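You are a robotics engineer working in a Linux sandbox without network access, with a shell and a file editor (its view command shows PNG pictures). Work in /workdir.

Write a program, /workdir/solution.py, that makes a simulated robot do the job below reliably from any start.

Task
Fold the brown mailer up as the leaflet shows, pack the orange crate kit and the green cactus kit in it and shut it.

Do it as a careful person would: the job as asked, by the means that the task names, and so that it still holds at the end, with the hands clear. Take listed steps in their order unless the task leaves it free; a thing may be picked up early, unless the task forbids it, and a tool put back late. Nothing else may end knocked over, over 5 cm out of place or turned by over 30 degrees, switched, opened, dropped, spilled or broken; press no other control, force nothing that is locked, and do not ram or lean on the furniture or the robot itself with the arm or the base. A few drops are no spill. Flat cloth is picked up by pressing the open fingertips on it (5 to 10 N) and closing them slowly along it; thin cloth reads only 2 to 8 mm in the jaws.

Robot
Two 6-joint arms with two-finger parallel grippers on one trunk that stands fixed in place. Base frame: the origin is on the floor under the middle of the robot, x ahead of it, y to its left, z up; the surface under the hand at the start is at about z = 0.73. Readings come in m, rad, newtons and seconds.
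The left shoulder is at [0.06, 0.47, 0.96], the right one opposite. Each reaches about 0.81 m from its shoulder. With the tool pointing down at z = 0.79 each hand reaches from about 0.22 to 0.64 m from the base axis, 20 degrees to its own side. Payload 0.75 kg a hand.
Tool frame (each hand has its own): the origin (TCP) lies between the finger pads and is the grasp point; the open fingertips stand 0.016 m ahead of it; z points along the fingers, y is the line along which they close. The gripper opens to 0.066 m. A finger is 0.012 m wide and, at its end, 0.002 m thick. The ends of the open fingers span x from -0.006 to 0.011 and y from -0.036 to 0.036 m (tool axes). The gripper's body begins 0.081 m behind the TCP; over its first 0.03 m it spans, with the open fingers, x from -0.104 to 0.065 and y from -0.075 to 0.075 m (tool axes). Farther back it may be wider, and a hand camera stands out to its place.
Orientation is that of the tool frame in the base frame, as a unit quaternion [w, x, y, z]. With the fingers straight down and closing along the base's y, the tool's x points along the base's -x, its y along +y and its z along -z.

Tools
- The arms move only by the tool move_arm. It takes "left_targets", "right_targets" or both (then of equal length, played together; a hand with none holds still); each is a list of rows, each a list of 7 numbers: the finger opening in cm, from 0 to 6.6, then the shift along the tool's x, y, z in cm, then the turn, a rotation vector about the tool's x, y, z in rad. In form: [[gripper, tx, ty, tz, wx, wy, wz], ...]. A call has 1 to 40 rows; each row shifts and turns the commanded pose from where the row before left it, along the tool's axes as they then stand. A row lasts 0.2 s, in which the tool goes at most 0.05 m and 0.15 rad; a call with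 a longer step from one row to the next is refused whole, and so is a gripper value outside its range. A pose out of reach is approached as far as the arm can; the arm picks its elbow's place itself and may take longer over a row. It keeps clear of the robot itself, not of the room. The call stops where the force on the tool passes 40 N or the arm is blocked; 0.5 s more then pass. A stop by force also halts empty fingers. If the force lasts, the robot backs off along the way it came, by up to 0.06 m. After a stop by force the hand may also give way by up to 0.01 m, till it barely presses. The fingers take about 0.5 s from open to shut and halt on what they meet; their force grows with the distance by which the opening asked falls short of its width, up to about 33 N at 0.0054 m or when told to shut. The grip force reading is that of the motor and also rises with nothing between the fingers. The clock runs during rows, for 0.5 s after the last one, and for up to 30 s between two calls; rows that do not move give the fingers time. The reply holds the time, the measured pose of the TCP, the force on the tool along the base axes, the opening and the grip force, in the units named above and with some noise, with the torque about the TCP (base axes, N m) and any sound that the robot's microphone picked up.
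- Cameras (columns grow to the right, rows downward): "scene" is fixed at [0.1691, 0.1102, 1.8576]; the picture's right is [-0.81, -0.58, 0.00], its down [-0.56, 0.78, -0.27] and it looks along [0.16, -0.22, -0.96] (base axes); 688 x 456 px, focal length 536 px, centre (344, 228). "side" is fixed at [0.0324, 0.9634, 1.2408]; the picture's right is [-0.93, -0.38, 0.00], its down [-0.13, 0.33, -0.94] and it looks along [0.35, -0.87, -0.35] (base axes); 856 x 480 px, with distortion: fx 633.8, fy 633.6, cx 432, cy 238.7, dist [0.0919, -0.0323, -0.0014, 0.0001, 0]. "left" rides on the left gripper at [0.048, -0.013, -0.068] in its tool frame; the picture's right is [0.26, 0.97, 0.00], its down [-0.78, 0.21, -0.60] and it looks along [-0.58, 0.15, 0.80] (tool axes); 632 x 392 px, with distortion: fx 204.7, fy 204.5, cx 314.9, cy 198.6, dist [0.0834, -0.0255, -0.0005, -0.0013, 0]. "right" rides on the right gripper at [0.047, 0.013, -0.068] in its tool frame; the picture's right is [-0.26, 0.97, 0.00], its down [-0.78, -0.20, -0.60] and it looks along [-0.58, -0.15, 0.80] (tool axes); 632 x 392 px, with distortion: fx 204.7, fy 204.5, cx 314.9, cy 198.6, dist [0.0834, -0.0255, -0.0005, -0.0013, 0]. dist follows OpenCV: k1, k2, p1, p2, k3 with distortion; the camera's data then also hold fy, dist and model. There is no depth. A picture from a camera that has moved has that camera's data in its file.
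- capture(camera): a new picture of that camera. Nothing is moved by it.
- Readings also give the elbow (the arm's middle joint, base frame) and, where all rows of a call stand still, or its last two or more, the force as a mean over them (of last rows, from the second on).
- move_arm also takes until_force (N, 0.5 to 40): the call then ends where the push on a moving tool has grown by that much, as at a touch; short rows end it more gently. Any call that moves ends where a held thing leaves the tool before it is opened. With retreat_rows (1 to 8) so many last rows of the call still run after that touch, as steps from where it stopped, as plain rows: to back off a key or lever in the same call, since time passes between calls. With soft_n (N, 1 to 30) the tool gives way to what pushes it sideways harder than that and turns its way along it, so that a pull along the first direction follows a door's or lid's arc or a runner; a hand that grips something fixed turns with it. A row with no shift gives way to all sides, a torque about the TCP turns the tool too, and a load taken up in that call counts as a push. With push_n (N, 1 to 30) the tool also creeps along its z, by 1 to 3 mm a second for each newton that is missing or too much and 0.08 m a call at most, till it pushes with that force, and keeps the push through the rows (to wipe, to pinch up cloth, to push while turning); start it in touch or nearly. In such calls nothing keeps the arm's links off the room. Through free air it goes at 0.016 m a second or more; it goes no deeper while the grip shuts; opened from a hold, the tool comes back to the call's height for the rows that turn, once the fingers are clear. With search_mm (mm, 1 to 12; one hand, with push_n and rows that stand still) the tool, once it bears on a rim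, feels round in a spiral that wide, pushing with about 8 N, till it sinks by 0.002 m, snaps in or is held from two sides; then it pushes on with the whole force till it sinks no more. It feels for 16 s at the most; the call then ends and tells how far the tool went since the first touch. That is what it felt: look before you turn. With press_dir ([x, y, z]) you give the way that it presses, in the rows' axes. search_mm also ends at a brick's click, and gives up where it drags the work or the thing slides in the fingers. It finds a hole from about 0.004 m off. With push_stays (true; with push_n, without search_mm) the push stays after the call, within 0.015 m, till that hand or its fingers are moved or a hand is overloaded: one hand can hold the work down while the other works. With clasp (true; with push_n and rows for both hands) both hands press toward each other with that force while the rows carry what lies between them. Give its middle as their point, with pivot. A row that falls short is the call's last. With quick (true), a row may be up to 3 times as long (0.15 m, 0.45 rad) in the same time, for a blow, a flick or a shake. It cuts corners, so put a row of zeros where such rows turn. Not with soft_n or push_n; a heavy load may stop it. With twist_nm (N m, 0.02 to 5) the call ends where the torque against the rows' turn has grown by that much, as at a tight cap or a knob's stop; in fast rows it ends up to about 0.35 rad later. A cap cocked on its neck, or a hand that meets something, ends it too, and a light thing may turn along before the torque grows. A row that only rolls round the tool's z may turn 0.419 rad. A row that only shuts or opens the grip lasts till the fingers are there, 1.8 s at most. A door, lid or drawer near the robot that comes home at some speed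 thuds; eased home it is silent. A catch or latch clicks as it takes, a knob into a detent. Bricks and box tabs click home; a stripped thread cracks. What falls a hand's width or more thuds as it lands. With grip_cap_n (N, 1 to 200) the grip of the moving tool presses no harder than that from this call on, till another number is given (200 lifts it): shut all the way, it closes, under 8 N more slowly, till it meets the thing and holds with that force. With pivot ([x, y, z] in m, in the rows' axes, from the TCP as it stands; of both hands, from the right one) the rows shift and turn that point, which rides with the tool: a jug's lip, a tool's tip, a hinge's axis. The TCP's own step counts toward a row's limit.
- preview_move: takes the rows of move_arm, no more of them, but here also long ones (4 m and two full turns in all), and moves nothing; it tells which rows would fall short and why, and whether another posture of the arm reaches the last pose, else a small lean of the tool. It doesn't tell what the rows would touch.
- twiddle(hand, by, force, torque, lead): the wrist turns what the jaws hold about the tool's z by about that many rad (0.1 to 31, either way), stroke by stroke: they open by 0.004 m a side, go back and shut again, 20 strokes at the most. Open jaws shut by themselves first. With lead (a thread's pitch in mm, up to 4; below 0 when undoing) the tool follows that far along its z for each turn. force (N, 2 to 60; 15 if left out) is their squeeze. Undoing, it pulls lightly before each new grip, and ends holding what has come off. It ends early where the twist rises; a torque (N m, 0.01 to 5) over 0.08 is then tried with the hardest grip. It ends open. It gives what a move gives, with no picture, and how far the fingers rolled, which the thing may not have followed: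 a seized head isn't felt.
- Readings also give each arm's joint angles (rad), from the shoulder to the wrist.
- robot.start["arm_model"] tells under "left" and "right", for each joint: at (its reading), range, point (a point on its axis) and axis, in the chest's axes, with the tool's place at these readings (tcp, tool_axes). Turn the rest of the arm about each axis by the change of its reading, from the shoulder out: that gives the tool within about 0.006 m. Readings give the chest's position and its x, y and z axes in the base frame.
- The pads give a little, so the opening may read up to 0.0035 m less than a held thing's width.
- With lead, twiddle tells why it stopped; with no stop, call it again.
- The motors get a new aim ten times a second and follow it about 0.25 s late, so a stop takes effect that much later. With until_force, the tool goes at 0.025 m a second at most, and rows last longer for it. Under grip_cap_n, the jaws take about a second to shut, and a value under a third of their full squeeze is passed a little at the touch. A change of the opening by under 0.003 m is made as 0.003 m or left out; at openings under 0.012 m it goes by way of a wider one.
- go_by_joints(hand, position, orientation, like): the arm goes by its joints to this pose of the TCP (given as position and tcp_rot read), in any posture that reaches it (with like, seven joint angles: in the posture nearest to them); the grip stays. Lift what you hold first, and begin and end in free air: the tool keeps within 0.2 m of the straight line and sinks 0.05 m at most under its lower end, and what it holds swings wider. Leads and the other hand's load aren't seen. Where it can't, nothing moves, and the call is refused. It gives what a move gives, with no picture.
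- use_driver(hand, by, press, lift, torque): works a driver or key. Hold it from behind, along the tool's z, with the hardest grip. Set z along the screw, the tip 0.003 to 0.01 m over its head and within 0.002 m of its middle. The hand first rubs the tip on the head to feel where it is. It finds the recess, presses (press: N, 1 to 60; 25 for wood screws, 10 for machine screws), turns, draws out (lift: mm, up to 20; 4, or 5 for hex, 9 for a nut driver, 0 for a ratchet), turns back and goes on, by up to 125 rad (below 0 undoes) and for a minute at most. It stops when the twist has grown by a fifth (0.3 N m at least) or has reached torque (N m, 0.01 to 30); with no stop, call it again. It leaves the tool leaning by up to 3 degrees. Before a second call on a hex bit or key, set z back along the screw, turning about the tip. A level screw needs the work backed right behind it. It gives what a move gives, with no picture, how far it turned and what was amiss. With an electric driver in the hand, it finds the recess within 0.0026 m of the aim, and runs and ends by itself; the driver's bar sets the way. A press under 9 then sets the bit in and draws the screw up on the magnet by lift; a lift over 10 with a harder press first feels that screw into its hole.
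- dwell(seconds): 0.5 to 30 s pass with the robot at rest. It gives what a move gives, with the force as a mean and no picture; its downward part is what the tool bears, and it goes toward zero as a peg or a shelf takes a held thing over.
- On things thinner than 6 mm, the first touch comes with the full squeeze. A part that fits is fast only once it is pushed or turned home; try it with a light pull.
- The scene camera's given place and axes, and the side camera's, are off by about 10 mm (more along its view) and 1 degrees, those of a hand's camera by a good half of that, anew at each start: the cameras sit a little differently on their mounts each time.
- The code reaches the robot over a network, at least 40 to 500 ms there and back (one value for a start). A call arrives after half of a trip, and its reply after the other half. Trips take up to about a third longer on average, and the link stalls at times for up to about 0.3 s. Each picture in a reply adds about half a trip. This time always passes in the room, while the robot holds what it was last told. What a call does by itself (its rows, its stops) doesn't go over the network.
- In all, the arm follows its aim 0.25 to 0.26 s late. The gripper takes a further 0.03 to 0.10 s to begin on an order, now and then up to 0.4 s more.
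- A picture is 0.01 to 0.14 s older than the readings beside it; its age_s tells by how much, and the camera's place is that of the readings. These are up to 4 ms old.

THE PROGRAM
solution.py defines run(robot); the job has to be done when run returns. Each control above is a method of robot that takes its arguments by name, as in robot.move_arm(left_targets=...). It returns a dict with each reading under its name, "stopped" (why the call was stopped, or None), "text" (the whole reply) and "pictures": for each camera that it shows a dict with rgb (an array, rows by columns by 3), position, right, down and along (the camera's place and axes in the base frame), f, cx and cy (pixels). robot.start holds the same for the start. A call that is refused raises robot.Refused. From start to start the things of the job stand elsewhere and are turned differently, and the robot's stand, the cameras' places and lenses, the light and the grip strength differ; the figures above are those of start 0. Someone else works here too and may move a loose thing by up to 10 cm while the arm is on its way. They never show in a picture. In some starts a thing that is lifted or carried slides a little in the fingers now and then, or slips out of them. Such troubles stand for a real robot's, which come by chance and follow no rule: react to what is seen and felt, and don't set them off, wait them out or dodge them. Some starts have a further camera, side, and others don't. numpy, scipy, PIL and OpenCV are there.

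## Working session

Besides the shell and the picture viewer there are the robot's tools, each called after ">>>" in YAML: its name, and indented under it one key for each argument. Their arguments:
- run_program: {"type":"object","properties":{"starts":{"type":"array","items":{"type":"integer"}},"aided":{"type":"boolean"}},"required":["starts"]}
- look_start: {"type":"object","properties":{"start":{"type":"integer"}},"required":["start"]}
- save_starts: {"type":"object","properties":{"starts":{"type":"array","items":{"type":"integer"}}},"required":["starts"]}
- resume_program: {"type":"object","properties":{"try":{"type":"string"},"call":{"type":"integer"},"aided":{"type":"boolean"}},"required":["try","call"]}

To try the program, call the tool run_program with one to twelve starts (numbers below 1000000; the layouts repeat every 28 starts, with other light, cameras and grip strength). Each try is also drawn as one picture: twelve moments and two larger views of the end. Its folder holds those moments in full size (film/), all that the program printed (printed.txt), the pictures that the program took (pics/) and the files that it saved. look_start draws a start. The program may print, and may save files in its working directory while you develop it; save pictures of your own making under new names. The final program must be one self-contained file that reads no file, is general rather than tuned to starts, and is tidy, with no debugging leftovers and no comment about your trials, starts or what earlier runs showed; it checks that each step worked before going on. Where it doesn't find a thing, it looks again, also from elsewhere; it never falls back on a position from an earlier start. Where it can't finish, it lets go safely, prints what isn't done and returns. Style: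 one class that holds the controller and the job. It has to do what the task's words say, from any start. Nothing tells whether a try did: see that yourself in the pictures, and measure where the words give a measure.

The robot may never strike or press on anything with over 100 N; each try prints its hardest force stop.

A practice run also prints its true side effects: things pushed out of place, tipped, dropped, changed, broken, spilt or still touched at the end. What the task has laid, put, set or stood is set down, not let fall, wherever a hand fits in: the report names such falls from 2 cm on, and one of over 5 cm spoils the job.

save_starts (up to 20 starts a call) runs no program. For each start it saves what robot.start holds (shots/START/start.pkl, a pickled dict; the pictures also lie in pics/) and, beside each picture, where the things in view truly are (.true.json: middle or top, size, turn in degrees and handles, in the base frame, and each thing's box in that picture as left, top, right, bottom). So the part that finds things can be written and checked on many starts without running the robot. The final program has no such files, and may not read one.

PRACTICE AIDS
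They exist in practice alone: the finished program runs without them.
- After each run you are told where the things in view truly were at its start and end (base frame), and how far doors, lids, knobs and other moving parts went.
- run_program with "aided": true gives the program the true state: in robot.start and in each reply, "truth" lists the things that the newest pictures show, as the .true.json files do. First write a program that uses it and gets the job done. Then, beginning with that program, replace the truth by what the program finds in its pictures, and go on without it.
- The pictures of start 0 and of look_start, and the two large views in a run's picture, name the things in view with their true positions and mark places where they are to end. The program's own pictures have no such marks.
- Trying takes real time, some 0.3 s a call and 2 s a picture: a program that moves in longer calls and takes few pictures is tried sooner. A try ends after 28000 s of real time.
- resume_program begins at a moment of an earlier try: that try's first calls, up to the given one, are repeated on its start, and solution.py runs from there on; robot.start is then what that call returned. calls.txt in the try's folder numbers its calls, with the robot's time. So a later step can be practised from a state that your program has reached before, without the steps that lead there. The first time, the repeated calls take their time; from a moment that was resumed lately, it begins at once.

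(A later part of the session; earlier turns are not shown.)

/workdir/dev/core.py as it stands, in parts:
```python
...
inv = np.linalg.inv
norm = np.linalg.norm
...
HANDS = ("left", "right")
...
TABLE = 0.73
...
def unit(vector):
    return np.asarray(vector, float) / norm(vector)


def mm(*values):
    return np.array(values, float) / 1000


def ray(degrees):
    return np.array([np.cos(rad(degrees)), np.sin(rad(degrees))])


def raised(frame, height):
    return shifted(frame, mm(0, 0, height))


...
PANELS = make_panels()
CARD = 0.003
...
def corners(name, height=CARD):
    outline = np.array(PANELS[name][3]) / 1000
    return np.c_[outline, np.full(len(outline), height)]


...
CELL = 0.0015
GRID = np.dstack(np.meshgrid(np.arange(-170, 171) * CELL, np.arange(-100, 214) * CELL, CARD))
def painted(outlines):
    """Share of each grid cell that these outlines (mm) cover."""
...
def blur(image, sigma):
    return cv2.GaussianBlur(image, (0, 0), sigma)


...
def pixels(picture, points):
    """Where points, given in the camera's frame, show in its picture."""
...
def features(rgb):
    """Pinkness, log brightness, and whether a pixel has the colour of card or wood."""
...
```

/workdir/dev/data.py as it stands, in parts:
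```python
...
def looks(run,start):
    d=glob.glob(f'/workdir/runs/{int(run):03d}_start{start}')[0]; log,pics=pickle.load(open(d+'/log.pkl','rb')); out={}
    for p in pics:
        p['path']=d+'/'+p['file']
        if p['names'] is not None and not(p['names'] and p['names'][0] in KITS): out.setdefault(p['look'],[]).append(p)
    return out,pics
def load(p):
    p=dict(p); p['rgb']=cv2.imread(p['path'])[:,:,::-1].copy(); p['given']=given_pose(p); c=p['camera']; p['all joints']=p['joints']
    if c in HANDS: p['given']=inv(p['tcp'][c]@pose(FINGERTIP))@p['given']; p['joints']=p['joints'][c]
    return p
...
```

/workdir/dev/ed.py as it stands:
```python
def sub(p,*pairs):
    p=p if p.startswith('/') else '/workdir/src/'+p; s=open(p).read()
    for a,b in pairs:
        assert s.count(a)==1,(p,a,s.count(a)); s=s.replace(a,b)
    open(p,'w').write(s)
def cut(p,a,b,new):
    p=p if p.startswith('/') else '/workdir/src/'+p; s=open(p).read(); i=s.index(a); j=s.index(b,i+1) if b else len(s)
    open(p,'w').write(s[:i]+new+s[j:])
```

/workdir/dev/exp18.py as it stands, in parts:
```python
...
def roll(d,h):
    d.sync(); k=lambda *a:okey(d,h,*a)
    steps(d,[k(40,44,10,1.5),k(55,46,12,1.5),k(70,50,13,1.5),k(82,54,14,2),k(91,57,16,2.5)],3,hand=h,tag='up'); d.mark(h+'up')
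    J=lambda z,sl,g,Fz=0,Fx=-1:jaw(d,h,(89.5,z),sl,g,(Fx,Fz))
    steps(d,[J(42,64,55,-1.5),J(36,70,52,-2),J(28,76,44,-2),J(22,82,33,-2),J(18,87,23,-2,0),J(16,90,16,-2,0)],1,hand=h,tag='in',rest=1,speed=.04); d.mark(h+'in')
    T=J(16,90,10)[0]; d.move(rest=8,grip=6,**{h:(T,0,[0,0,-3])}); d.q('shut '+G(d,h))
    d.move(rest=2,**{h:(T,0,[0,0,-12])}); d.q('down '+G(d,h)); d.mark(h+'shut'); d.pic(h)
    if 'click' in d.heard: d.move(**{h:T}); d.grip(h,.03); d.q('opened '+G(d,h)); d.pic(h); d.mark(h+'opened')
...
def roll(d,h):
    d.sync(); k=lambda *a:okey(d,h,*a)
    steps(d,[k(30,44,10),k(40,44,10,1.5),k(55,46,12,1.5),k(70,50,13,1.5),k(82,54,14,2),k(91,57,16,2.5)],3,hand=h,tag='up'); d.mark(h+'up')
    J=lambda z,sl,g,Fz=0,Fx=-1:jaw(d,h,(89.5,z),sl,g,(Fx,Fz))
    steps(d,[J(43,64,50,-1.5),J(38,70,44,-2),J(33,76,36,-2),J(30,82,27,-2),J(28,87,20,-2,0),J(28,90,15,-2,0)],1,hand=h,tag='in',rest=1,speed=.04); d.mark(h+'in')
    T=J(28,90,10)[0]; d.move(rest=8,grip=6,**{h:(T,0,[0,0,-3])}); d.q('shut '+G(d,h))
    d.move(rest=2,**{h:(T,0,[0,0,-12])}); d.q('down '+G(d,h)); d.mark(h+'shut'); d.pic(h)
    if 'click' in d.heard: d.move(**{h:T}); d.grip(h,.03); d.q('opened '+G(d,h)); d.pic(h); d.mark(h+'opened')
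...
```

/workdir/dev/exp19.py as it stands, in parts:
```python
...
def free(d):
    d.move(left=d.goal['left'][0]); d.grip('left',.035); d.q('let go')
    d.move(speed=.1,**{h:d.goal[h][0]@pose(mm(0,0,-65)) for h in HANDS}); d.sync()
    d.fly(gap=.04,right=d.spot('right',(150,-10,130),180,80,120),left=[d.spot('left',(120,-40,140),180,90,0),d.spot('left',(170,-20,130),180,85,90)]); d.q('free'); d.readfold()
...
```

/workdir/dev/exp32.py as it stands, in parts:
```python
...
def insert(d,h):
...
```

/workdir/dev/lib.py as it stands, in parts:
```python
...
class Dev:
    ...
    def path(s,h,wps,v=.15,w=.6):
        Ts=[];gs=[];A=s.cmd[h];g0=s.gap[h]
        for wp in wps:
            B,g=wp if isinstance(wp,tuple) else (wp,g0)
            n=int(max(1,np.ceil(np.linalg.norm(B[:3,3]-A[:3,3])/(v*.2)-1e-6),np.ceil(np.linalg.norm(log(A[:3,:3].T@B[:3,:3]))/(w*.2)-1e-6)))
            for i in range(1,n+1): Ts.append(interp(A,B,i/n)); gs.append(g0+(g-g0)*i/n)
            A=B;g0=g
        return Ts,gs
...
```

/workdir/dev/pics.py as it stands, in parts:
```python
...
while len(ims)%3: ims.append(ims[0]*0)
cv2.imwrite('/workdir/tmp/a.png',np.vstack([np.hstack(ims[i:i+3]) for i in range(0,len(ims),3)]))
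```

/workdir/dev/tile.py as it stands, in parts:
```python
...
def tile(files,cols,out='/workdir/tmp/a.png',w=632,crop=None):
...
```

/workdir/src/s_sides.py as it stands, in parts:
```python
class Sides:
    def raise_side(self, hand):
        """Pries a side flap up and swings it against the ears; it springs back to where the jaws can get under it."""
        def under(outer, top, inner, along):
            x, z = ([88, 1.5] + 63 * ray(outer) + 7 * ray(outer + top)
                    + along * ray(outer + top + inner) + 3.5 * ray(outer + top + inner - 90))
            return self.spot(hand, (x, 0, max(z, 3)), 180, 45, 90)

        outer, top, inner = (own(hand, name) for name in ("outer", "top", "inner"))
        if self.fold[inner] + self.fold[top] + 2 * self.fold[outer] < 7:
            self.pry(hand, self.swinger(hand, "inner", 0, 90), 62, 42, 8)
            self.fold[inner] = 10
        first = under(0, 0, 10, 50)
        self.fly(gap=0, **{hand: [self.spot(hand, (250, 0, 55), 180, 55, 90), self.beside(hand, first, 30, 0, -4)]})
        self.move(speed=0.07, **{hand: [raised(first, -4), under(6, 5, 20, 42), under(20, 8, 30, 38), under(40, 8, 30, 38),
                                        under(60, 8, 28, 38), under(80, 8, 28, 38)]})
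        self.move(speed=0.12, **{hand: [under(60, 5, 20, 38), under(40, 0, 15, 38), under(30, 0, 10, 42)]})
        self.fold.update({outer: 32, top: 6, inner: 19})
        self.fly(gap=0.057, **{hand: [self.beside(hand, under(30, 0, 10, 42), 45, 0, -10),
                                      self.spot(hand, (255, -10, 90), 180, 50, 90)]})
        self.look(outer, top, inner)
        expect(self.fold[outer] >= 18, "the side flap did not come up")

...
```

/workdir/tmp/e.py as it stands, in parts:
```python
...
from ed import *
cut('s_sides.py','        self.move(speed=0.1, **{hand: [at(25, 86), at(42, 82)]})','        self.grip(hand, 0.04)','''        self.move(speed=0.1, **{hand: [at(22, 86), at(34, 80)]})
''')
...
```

```bash
cd /workdir && cat src/c_vision.py src/b_mailer.py; cat dev/data.py
```

```text
# What the pictures have to tell: each arm's joint offsets, stand and camera mount,
# the fixed cameras' mounts, and the mailer's x, y and yaw. With their spread at the start.
PART = {"left": slice(0, 18), "right": slice(18, 36), "scene": slice(36, 42), "side": slice(42, 48),
        "mailer": slice(48, 51)}
ARM_SPREAD = [12, 6, 6, 40, 35, 40, 5, 5, 3, 4, 4, 1, 3.5, 3.5, 6, 7, 8, 5]
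SPREAD = np.array(2 * ARM_SPREAD + 2 * [10, 10, 20, 15, 15, 15] + [1, 1, 1]) / 1000


def given_pose(picture):
    u, _, v = np.linalg.svd(np.array([picture["right"], picture["down"], picture["along"]]).T)
    return pose(picture["position"], u @ v)


def pixels(picture, points):
    """Where points, given in the camera's frame, show in its picture."""
    depth = np.maximum(points[..., 2], 1e-4)
    x, y = points[..., 0] / depth, points[..., 1] / depth
    if "dist" in picture:
        k1, k2, p1, p2, k3 = picture["dist"]
        r = np.minimum(x * x + y * y, 3.6)
        scale = 1 + r * (k1 + r * (k2 + r * k3))
        x, y = x * scale + 2 * p1 * x * y + p2 * (r + 2 * x * x), y * scale + p1 * (r + 2 * y * y) + 2 * p2 * x * y
    return np.stack([picture["cx"] - 0.5 + picture["f"] * x,
                     picture["cy"] - 0.5 + picture.get("fy", picture["f"]) * y], -1)


def sample(image, at):
    return cv2.remap(image, at.astype(np.float32), None, cv2.INTER_LINEAR, borderValue=0)


def features(rgb):
    """Pinkness, log brightness, and whether a pixel has the colour of card or wood."""
    red, green, blue = cv2.split(np.log(blur(rgb.astype(np.float32), 0.7) + 4))
    pink = red - green - 0.42 * (green - blue)
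    warm = blur(red - blue, 1.5)
    brown = ((warm > 0.13) & (warm < 0.8) & (np.abs(blur(pink, 1.5)) < 0.12)).astype(np.uint8)
    square = np.ones((5, 5), np.uint8)
    brown = cv2.erode(cv2.morphologyEx(brown, cv2.MORPH_CLOSE, square), square)
    return np.dstack([pink, green, brown.astype(np.float32)])


def band(image, valid, sigma):
    """Detail of about this size, from the valid cells only."""
    fine, coarse = (blur(image * valid, s) / (blur(valid, s) + 1e-3) for s in (sigma, 3.5 * sigma))
    return fine - coarse


def search_blank(picture, seen, camera, yaws, centre, reach):
    """Best match of the flat blank on the table within reach of a place: its score, x, y and yaw."""
    step, half = 2 * CELL, 100
    span = np.arange(-half - int(reach / step), half + int(reach / step) + 1) * step
    table = np.dstack(np.meshgrid(centre[0] + span, centre[1] + span, TABLE + CARD))
    points = apply(inv(camera), table)
    top = sample(seen, pixels(picture, points))
    valid = ((top[..., 2] > 0.99) & (points[..., 2] > 0.02)).astype(np.float32)
    layers = []
    for channel, sigma, floor in ((0, 1.5, 0.003), (1, 1.0, 0.01)):
        detail = band(top[..., channel], valid, sigma) * valid
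        layers.append(detail / np.sqrt(blur(detail ** 2, 8) / (blur(valid, 8) + 1e-3) + floor ** 2))
    models = [band(t, np.ones_like(t), s) for t, s in zip(TEMPLATE, (3, 2))]
    models[1] = np.clip(models[1], -0.04, 0.04)
    local = np.dstack(np.meshgrid(*2 * [np.arange(-half, half + 1) * step]))
    best = (-np.inf,)
    for yaw in yaws:
        cells = ((local @ rot([0, 0, yaw])[:2, :2] - GRID[0, 0, :2]) / CELL).astype(np.float32)
        score = 0
        for layer, model in zip(layers, models):
            turned = sample(model, cells)
            score = score + cv2.matchTemplate(layer, turned / norm(turned), cv2.TM_CCORR)
        _, peak, _, (column, row) = cv2.minMaxLoc(score)
        best = max(best, (peak, centre[0] + span[column + half], centre[1] + span[row + half], yaw))
    return best


def fit_blank(picture, seen, start, spread, usable, scales):
    """Aligns the template with a picture, from the blank's pose `start` in the camera's frame.

    Returns the small move (in the blank's frame) that fits best, how well the picture tells it,
    and how alike the two then are.
    """
    prior, move = inv(spread), np.zeros(6)
    for sigma in scales:
        blank = start @ nudge(move)
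        points = apply(blank, GRID)
        top = sample(seen, pixels(picture, points))
        valid = ((top[..., 2] > 0.99) & (points[..., 2] > 0.02) & usable).astype(np.float32)
        eye = inv(blank)[:3, 3]
        rays = GRID - eye
        distance = norm(rays, axis=-1)
        coarseness = distance / picture["f"] * np.sqrt(distance / max(eye[2], 0.01)) / CELL
        weight = valid * blur(valid, sigma) ** 2 / (1 + (coarseness / sigma) ** 2)
        information, pull, likeness = np.zeros((6, 6)), np.zeros(6), 0
        for channel, least_gain, least_slope in ((0, 0.012, 0.016), (1, 0.5, 0.0016)):
            found, model = band(top[..., channel], valid, sigma), band(TEMPLATE[channel], valid, sigma)
            dy, dx = np.gradient(model, CELL)
            edge = (weight > 0.02) & (np.hypot(dx, dy) > least_slope / sigma / CELL)
            if edge.sum() < 50:
                continue
            w, found, model, ray = weight[edge], found[edge], model[edge], rays[edge]
            gain = max(w @ (found * model) / (w @ model ** 2), least_gain)
            likeness += w @ (found * model) / np.sqrt((w @ model ** 2) * (w @ found ** 2)) / 2
            slope = gain * np.c_[dx[edge], dy[edge], -(dx[edge] * ray[:, 0] + dy[edge] * ray[:, 1]) / ray[:, 2]]
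            jacobian = np.c_[slope, np.cross(GRID[edge], slope)]
            miss = found - gain * model
            noise = 2.25 * (w @ miss ** 2) / w.sum()
            w = w / (noise + miss ** 2) / (8 * sigma ** 2)
            information += jacobian.T @ (jacobian * w[:, None])
            pull -= jacobian.T @ (w * miss)
        move += np.linalg.solve(information + prior, pull - prior @ move)
    return move, information, likeness


TIP_CORNERS = np.array([[x, y * OPEN / 2, 0] for y in (-1, 1) for x in (-0.0048, 0.0048)])


def find_tip_corners(picture, bright, tips):
    """Pixels of the open fingertips' corners; `tips` is their expected pose in the camera's frame."""
    found, zoom, half = [], 4, 45
    for corner in TIP_CORNERS:
        at = pixels(picture, apply(tips, corner * [0, 1, 1] + mm((0, 0, 0), (1, 0, 0), (0, 0, 1))))
        span = np.arange(-half * zoom, half * zoom) / zoom
        window = np.dstack(np.meshgrid(at[0, 0] + span, at[0, 1] + span)).astype(np.float32)
        patch = sample(bright, window)
        dark = (patch < np.mean(np.percentile(patch, [8, 75]))).astype(np.uint8)
        _, labels, sizes, _ = cv2.connectedComponentsWithStats(dark)
        finger = window[labels == 1 + np.argmax(sizes[1:, cv2.CC_STAT_AREA])]
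        across, along = ((finger - at[0]) @ inv(at[1:] - at[0])).T
        found.append(finger[np.argmax(along + 0.6 * np.sign(corner[0]) * across)])
    return np.array(found)
# The mailer's own frame lies under the middle of its floor: x to the right, y to the lid.
# A panel: the panel it hangs on, a point and the axis of its crease, its outline in the flat blank (mm).
def mirrored(half):
    return half + [(-x, y) for x, y in half[::-1]]


def make_panels():
    panels = {
        "floor": (None, (0, 0), (0, 0), mirrored([(88, -56.5), (88, 56.5)])),
        "front": ("floor", (0, -56.5), (-1, 0),
                  mirrored([(3, -109.5), (8, -112), (11, -120), (85, -120), (85, -56.5)])),
        "back": ("floor", (0, 56.5), (1, 0), mirrored([(85, 56.5), (85, 119.5)])),
        "lid": ("back", (0, 119.5), (1, 0), mirrored([(76.5, 119.5), (76.5, 229.5)])),
        "tuck": ("lid", (0, 229.5), (1, 0),
                 mirrored([(73, 229.5), (73, 264), (71, 274), (66, 280), (60, 284), (51, 286)])),
    }
    ear = [(85, 59.5), (134, 59.5), (138, 64), (138, 101), (113, 115), (85, 117)]
    wing = [(76.5, 122), (90, 124), (100, 130), (112, 142), (122, 154), (132, 169), (132, 203), (76.5, 222)]
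    for hand, side in SIDE.items():
        for name, parent, outline in (
                ("outer", "floor", [(88, -57), (151, -57), (151, 57), (88, 57)]),
                ("top", hand + " outer", [(151, -53.5), (158, -53.5), (158, 53.5), (151, 53.5)]),
                ("inner", hand + " top", [(158, -53.5), (220, -50.5), (220, 50.5), (158, 53.5)]),
                ("front ear", "front", [(x, -y) for x, y in ear]),
                ("back ear", "back", ear),
                ("wing", "lid", wing)):
            panels[f"{hand} {name}"] = (parent, (side * outline[0][0], 0), (0, -side),
                                        [(side * x, y) for x, y in outline])
    return panels


PANELS = make_panels()
CARD = 0.003
HINGE = np.array([56.5, 64.5])       # y and z of the lid's hinge in the finished box


def own(hand, name):
    """A panel's full name: of a pair, the one on this hand's side."""
    return name if name in PANELS else f"{hand} {name}"


def panel_frames(fold):
    """For each panel, the map from the flat blank to where the crease angles (degrees) put it."""
    frames = {}
    for name, (parent, point, axis, _) in PANELS.items():
        crease = mm(*point, 1.5)
        swing = pose(crease, rot(np.r_[axis, 0] * rad(fold.get(name, 0)))) @ pose(-crease)
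        frames[name] = frames[parent] @ swing if parent else np.eye(4)
    return frames


def folded(name, point, fold):
    """Where a point of a panel (mm, in the flat blank) goes with these crease angles."""
    return apply(panel_frames(fold)[name], np.divide(point, 1000)) * 1000


def corners(name, height=CARD):
    outline = np.array(PANELS[name][3]) / 1000
    return np.c_[outline, np.full(len(outline), height)]


# The flat blank as it looks from above, on a grid.
CELL = 0.0015
GRID = np.dstack(np.meshgrid(np.arange(-170, 171) * CELL, np.arange(-100, 214) * CELL, CARD))


def painted(outlines):
    """Share of each grid cell that these outlines (mm) cover."""
    fine = 4
    image = np.zeros((GRID.shape[0] * fine, GRID.shape[1] * fine), np.uint8)
    for outline in outlines:
        cells = (np.array(outline) / 1000 - GRID[0, 0, :2]) / CELL
        cv2.fillPoly(image, [np.round((cells * fine + (fine - 1) / 2) * 16).astype(np.int32)], 255, shift=4)
    return cv2.resize(image, GRID.shape[1::-1], interpolation=cv2.INTER_AREA).astype(np.float32) / 255


def blur(image, sigma):
    return cv2.GaussianBlur(image, (0, 0), sigma)


def make_template():
    """Pinkness and brightness of the blank: card is pinker than wood, creases and slots are dark."""
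    def bar(x0, x1, y0, y1):
        return [(x0, y0), (x1, y0), (x1, y1), (x0, y1)]

    creases = [bar(-half, half, y - 2, y + 2) for half, y in ((88, -56.5), (88, 56.5), (77, 119.5), (73, 229.5))]
    slots, slits = [], []
    for s in (-1, 1):
        creases += [bar(s * x - 2, s * x + 2, y0, y1) for x, y0, y1 in (
            (88, -57, 57), (151, -55, 55), (158, -54, 54), (85, 59, 118), (85, -118, -59), (76.5, 122, 222))]
        for t in (-1, 1):
            slots.append(bar(s * 78.7, s * 83.3, t * 18, t * 42))
            slits.append(bar(s * 86, s * 135, t * 57.3, t * 59.2))
    card = painted([panel[3] for panel in PANELS.values()] + slits)
    crease = blur(painted(creases), 1)
    return card + 0.5 * crease, -0.12 * crease - 0.5 * painted(slots + slits)


TEMPLATE = make_template()
"""recorded looks, for work on the tracker"""
import sys; sys.path.insert(0,'/workdir/dev')
from run import *
class Off(Packer):
    def __init__(s): pass
def looks(run,start):
    d=glob.glob(f'/workdir/runs/{int(run):03d}_start{start}')[0]; log,pics=pickle.load(open(d+'/log.pkl','rb')); out={}
    for p in pics:
        p['path']=d+'/'+p['file']
        if p['names'] is not None and not(p['names'] and p['names'][0] in KITS): out.setdefault(p['look'],[]).append(p)
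    return out,pics
def load(p):
    p=dict(p); p['rgb']=cv2.imread(p['path'])[:,:,::-1].copy(); p['given']=given_pose(p); c=p['camera']; p['all joints']=p['joints']
    if c in HANDS: p['given']=inv(p['tcp'][c]@pose(FINGERTIP))@p['given']; p['joints']=p['joints'][c]
    return p
def offline(ps):
    p=ps[0]; d=Off(); d.state=p['state'].copy(); d.spread=p['spread'].copy(); d.fold=dict(p['fold']); d.shoulder=p['shoulder']; d.joints=dict(p['joints']); d.latched=set()
    d.readings={h+'_finger_gap':p['gaps'][h] for h in HANDS}; return d
def truth(ps):
    T={}
    for p in ps: T.update(p['truth'])
    m=T.get('brown mailer'); place=np.array([*m['centre'][:2],rad(m['yaw'])]) if m else None
    return place,{n:T[l]['now'] for n,l in LONG.items() if l in T}
def overlay(d,p,zoom=3,size=(700,460),centre=(0,.02,.04),both=True,cam=None):
    cam=inv(d.camera_pose(p)) if cam is None else cam; c=pixels(p,apply(cam@d.mailer(),np.array(centre)))
    M=np.array([[zoom,0,size[0]/2-zoom*c[0]],[0,zoom,size[1]/2-zoom*c[1]]]); im=cv2.warpAffine(p['rgb'][:,:,::-1].copy(),M,size,flags=cv2.INTER_CUBIC); raw=im.copy()
    for n,F in panel_frames(d.fold).items():
        for z,col in((.003,(0,255,0)),(0,(255,0,0)))[:1+both]:
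            o=corners(n,z); o=np.vstack([np.linspace(a,b,int(norm(a-b)/.006)+2) for a,b in zip(o,np.roll(o,-1,0))])
            X=apply(cam@d.mailer()@F,o)
            for u in pixels(p,X[X[:,2]>.01])@M[:,:2].T+M[:,2]:
                if 0<=u[0]<size[0] and 0<=u[1]<size[1]: cv2.circle(im,(int(u[0]*8),int(u[1]*8)),8,col,-1,cv2.LINE_AA,3)
    return raw,im
```

```bash
cd /workdir && python3 - <<'E'
import sys; sys.path.insert(0,'dev')
from ed import *
sub('s_sides.py',('0, 90), 62, 42, 8)','0, 90), 62, 46, 8)'),('first = under(0, 0, 10, 50)','first = under(0, 0, 10, 56)'),
('''[raised(first, -4), under(6, 5, 20, 42), under(20, 8, 30, 38), under(40, 8, 30, 38),
                                        under(60, 8, 28, 38), under(80, 8, 28, 38)]''','''[raised(first, -5), under(2, 3, 20, 50), under(8, 6, 26, 42), under(20, 8, 30, 38),
                                        under(40, 8, 30, 38), under(60, 8, 28, 38), under(80, 8, 28, 38)]'''),('first, 30, 0, -4)','first, 24, 0, -5)'))
E
cat dev/build.py; cat > src/d_edges.py <<'E'
# Following the mailer as it is folded: the edges of its panels are matched with those in the pictures.
# A shape is the mailer's x, y and yaw, then each panel's angle on its crease (rad), in this order.
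NAMES = list(PANELS)
LABELS = np.argmax([painted([panel[3]]) for panel in PANELS.values()] + [np.full(GRID.shape[:2], 0.4)], 0)
DIRECTIONS, EDGE_STEP = 16, 0.005


def make_edges():
    """Points on both rims of every panel's free edges: the panel, the point, the edge's direction, the way out."""
    rows = []
    for number, (name, (parent, point, axis, _)) in enumerate(PANELS.items()):
        outline = corners(name, 0)
        for a, b in zip(outline, np.roll(outline, -1, 0)):
            if parent and norm(np.cross([a, b] - mm(*point, 0), np.r_[axis, 0])) < 0.001:
                continue
            along, count = unit(b - a), int(norm(b - a) / EDGE_STEP + 0.5)
            out = np.cross(along, [0, 0, 1])
            out *= np.sign(out @ (a - outline.mean(0)))
            for share in (np.arange(count) + 0.5) / max(count, 1):
                rows += [(number, a + share * (b - a) + [0, 0, z], along, out) for z in (0, CARD)]
    return [np.array(column) for column in zip(*rows)]


OWNER, EDGE, ALONG, OUTWARD = make_edges()


def shape_frames(shapes):
    """For each shape, the frames of all panels."""
    frames = np.tile(np.eye(4), (len(shapes), len(NAMES), 1, 1))
    frames[:, 0, :3, :3] = Rotation.from_rotvec(np.outer(shapes[:, 2], [0, 0, 1])).as_matrix()
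    frames[:, 0, :2, 3], frames[:, 0, 2, 3] = shapes[:, :2], TABLE
    for number, (parent, point, axis, _) in list(enumerate(PANELS.values()))[1:]:
        swing = frames[:, number]
        swing[:, :3, :3] = Rotation.from_rotvec(np.outer(shapes[:, 2 + number], np.r_[axis, 0])).as_matrix()
        swing[:, :3, 3] = mm(*point, 1.5) - swing[:, :3, :3] @ mm(*point, 1.5)
        frames[:, number] = frames[:, NAMES.index(parent)] @ swing
    return frames


def placed(frames, chosen, points):
    """The chosen ones of the edges' points, where each shape's frames put them."""
    mine = frames[:, OWNER[chosen]]
    return np.einsum("knij,nj->kni", mine[..., :3, :3], points[chosen]) + mine[..., :3, 3]


def in_sight(frames, chosen):
    """Which edge points no panel hides; the frames are given in the camera's."""
    back = inv(frames)
    eyes = back[..., :3, 3]
    sight = eyes[:, OWNER[chosen]] - EDGE[chosen]
    points = placed(frames, chosen, EDGE)
    clear = (sight[..., 2] * (EDGE[chosen, 2] - CARD / 2) > 0) | (np.sum(sight * OUTWARD[chosen], -1) > 0)
    for number in range(len(NAMES)):
        here = points @ back[:, number, :3, :3].transpose(0, 2, 1) + eyes[:, number, None]
        depth, height = here[..., 2] - CARD / 2, eyes[:, number, None, 2] - CARD / 2
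        crossing = here + (eyes[:, number, None] - here) * (depth / (depth - height + 1e-9))[..., None]
        column, row = np.moveaxis(np.clip((crossing - GRID[0, 0])[..., :2] / CELL + 0.5, 0, np.subtract(LABELS.shape[::-1], 1)), -1, 0)
        clear &= (depth * height > 0) | (LABELS[row.astype(int), column.astype(int)] != number) | (OWNER[chosen] == number)
    return clear & (points[..., 2] > 0.02)


def edge_maps(seen):
    """For each direction, how clearly an edge with that normal runs through each pixel."""
    span = np.dstack(np.meshgrid(*2 * [np.arange(-6.0, 7)]))
    normals = [ray(180 * k / DIRECTIONS) for k in range(DIRECTIONS)]
    power = 0
    for image, width, least in ((seen[..., 1], 0.65, 0.012), (seen[..., 0], 1.3, 0.004)):
        slopes = []
        for normal in normals:
            across, along = span @ normal, span @ [-normal[1], normal[0]]
            kernel = across * np.exp(-(across / width) ** 2 / 2 - (along / 2.6) ** 2 / 2)
            slopes.append(cv2.filter2D(image, -1, kernel / np.sum(kernel * across)))
        slopes = np.abs(slopes)
        noise = np.median(slopes.max(0)[::4, ::4][seen[::4, ::4, 2] > 0].tolist() + [0])
        power = power + (slopes / np.hypot(least, 2.5 * noise)) ** 2
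    maps, best = [], power.max(0)
    for plane, normal in zip(power, normals):
        beside = [cv2.warpAffine(plane, np.c_[np.eye(2), step * normal], plane.shape[::-1]) for step in (-1, 1)]
        maps.append((plane >= np.maximum(*beside)) * (plane > 0.8 * best) * plane / (plane + 1))
    return np.array(maps, np.float32)


class View:
    """A picture's edges, with the pose of its camera and the part of it that the robot leaves free."""

    def __init__(self, picture, camera, free):
        self.picture, self.back, self.free = picture, inv(camera), free
        self.sharp = edge_maps(picture["seen"]) * free
        sigma = 2.2 if picture["camera"] in HANDS else 1.0
        self.soft = np.minimum([blur(plane, sigma) * 2.5 * sigma for plane in self.sharp], 1)

    def project(self, frames, chosen):
        """Pixels of edge points, their normals, and how much each is worth."""
        frames = self.back @ frames
        at = pixels(self.picture, placed(frames, chosen, EDGE))
        step = pixels(self.picture, placed(frames, chosen, EDGE + EDGE_STEP * ALONG)) - at
        length = norm(step, axis=-1) + 1e-6
        normal = step[..., ::-1] * [1, -1] / length[..., None]
        return at, normal, np.minimum(length / 6, 1) * self.read(self.free[None], at)

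    def read(self, maps, at, normal=None):
        column, row = (np.clip(at[..., i] + 0.5, 0, size - 1).astype(int) for i, size in enumerate(self.free.shape[::-1]))
        if normal is None:
            return maps[0, row, column]
        return maps[np.round(np.arctan2(normal[..., 1], normal[..., 0]) / np.pi * DIRECTIONS).astype(int) % DIRECTIONS, row, column]

    def visible(self, frames, chosen):
        return in_sight(self.back @ frames, chosen)
E
cat > tmp/t.py <<'E'
import sys; sys.path.insert(0,'/workdir/dev')
from data import *
L,pics=looks(109,133); ims=[]
for k in (45,63):
  for p in L[k][:2]:
    p=load(p); t=time.time(); M=edge_maps(features(p['rgb'])); print(time.time()-t)
    e=np.uint8(255-255*M.max(0)); a=p['rgb'][:,:,::-1]; b=np.dstack([e]*3)
    if p['camera']=='scene': a,b=(cv2.resize(x[90:286,260:576],None,fx=2,fy=2) for x in(a,b))
    ims.append(np.hstack([a,b]))
cv2.imwrite('tmp/a.png',np.vstack(ims))
E
python3 dev/build.py && python3 tmp/t.py
```

```text
"""joins src/*.py: the module parts first, then the class parts as one class"""
import glob,re
def text():
    tops,bodies=[],[]
    for f in sorted(glob.glob('/workdir/src/*.py')):
        top,*body=re.split(r'^class \w+:\n',open(f).read(),flags=re.M)
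        if top.strip(): tops.append(top.strip('\n'))
        bodies+=[b.strip('\n') for b in body]
    return '\n\n\n'.join(tops)+'\n\n\nclass Packer:\n    """The controller of the two arms, and the job."""\n\n'+'\n\n'.join(bodies)+'\n'
if __name__=='__main__': open('/workdir/dev/core.py','w').write(text())
0.5567440986633301
0.42047595977783203
0.4941697120666504
0.37918972969055176
```

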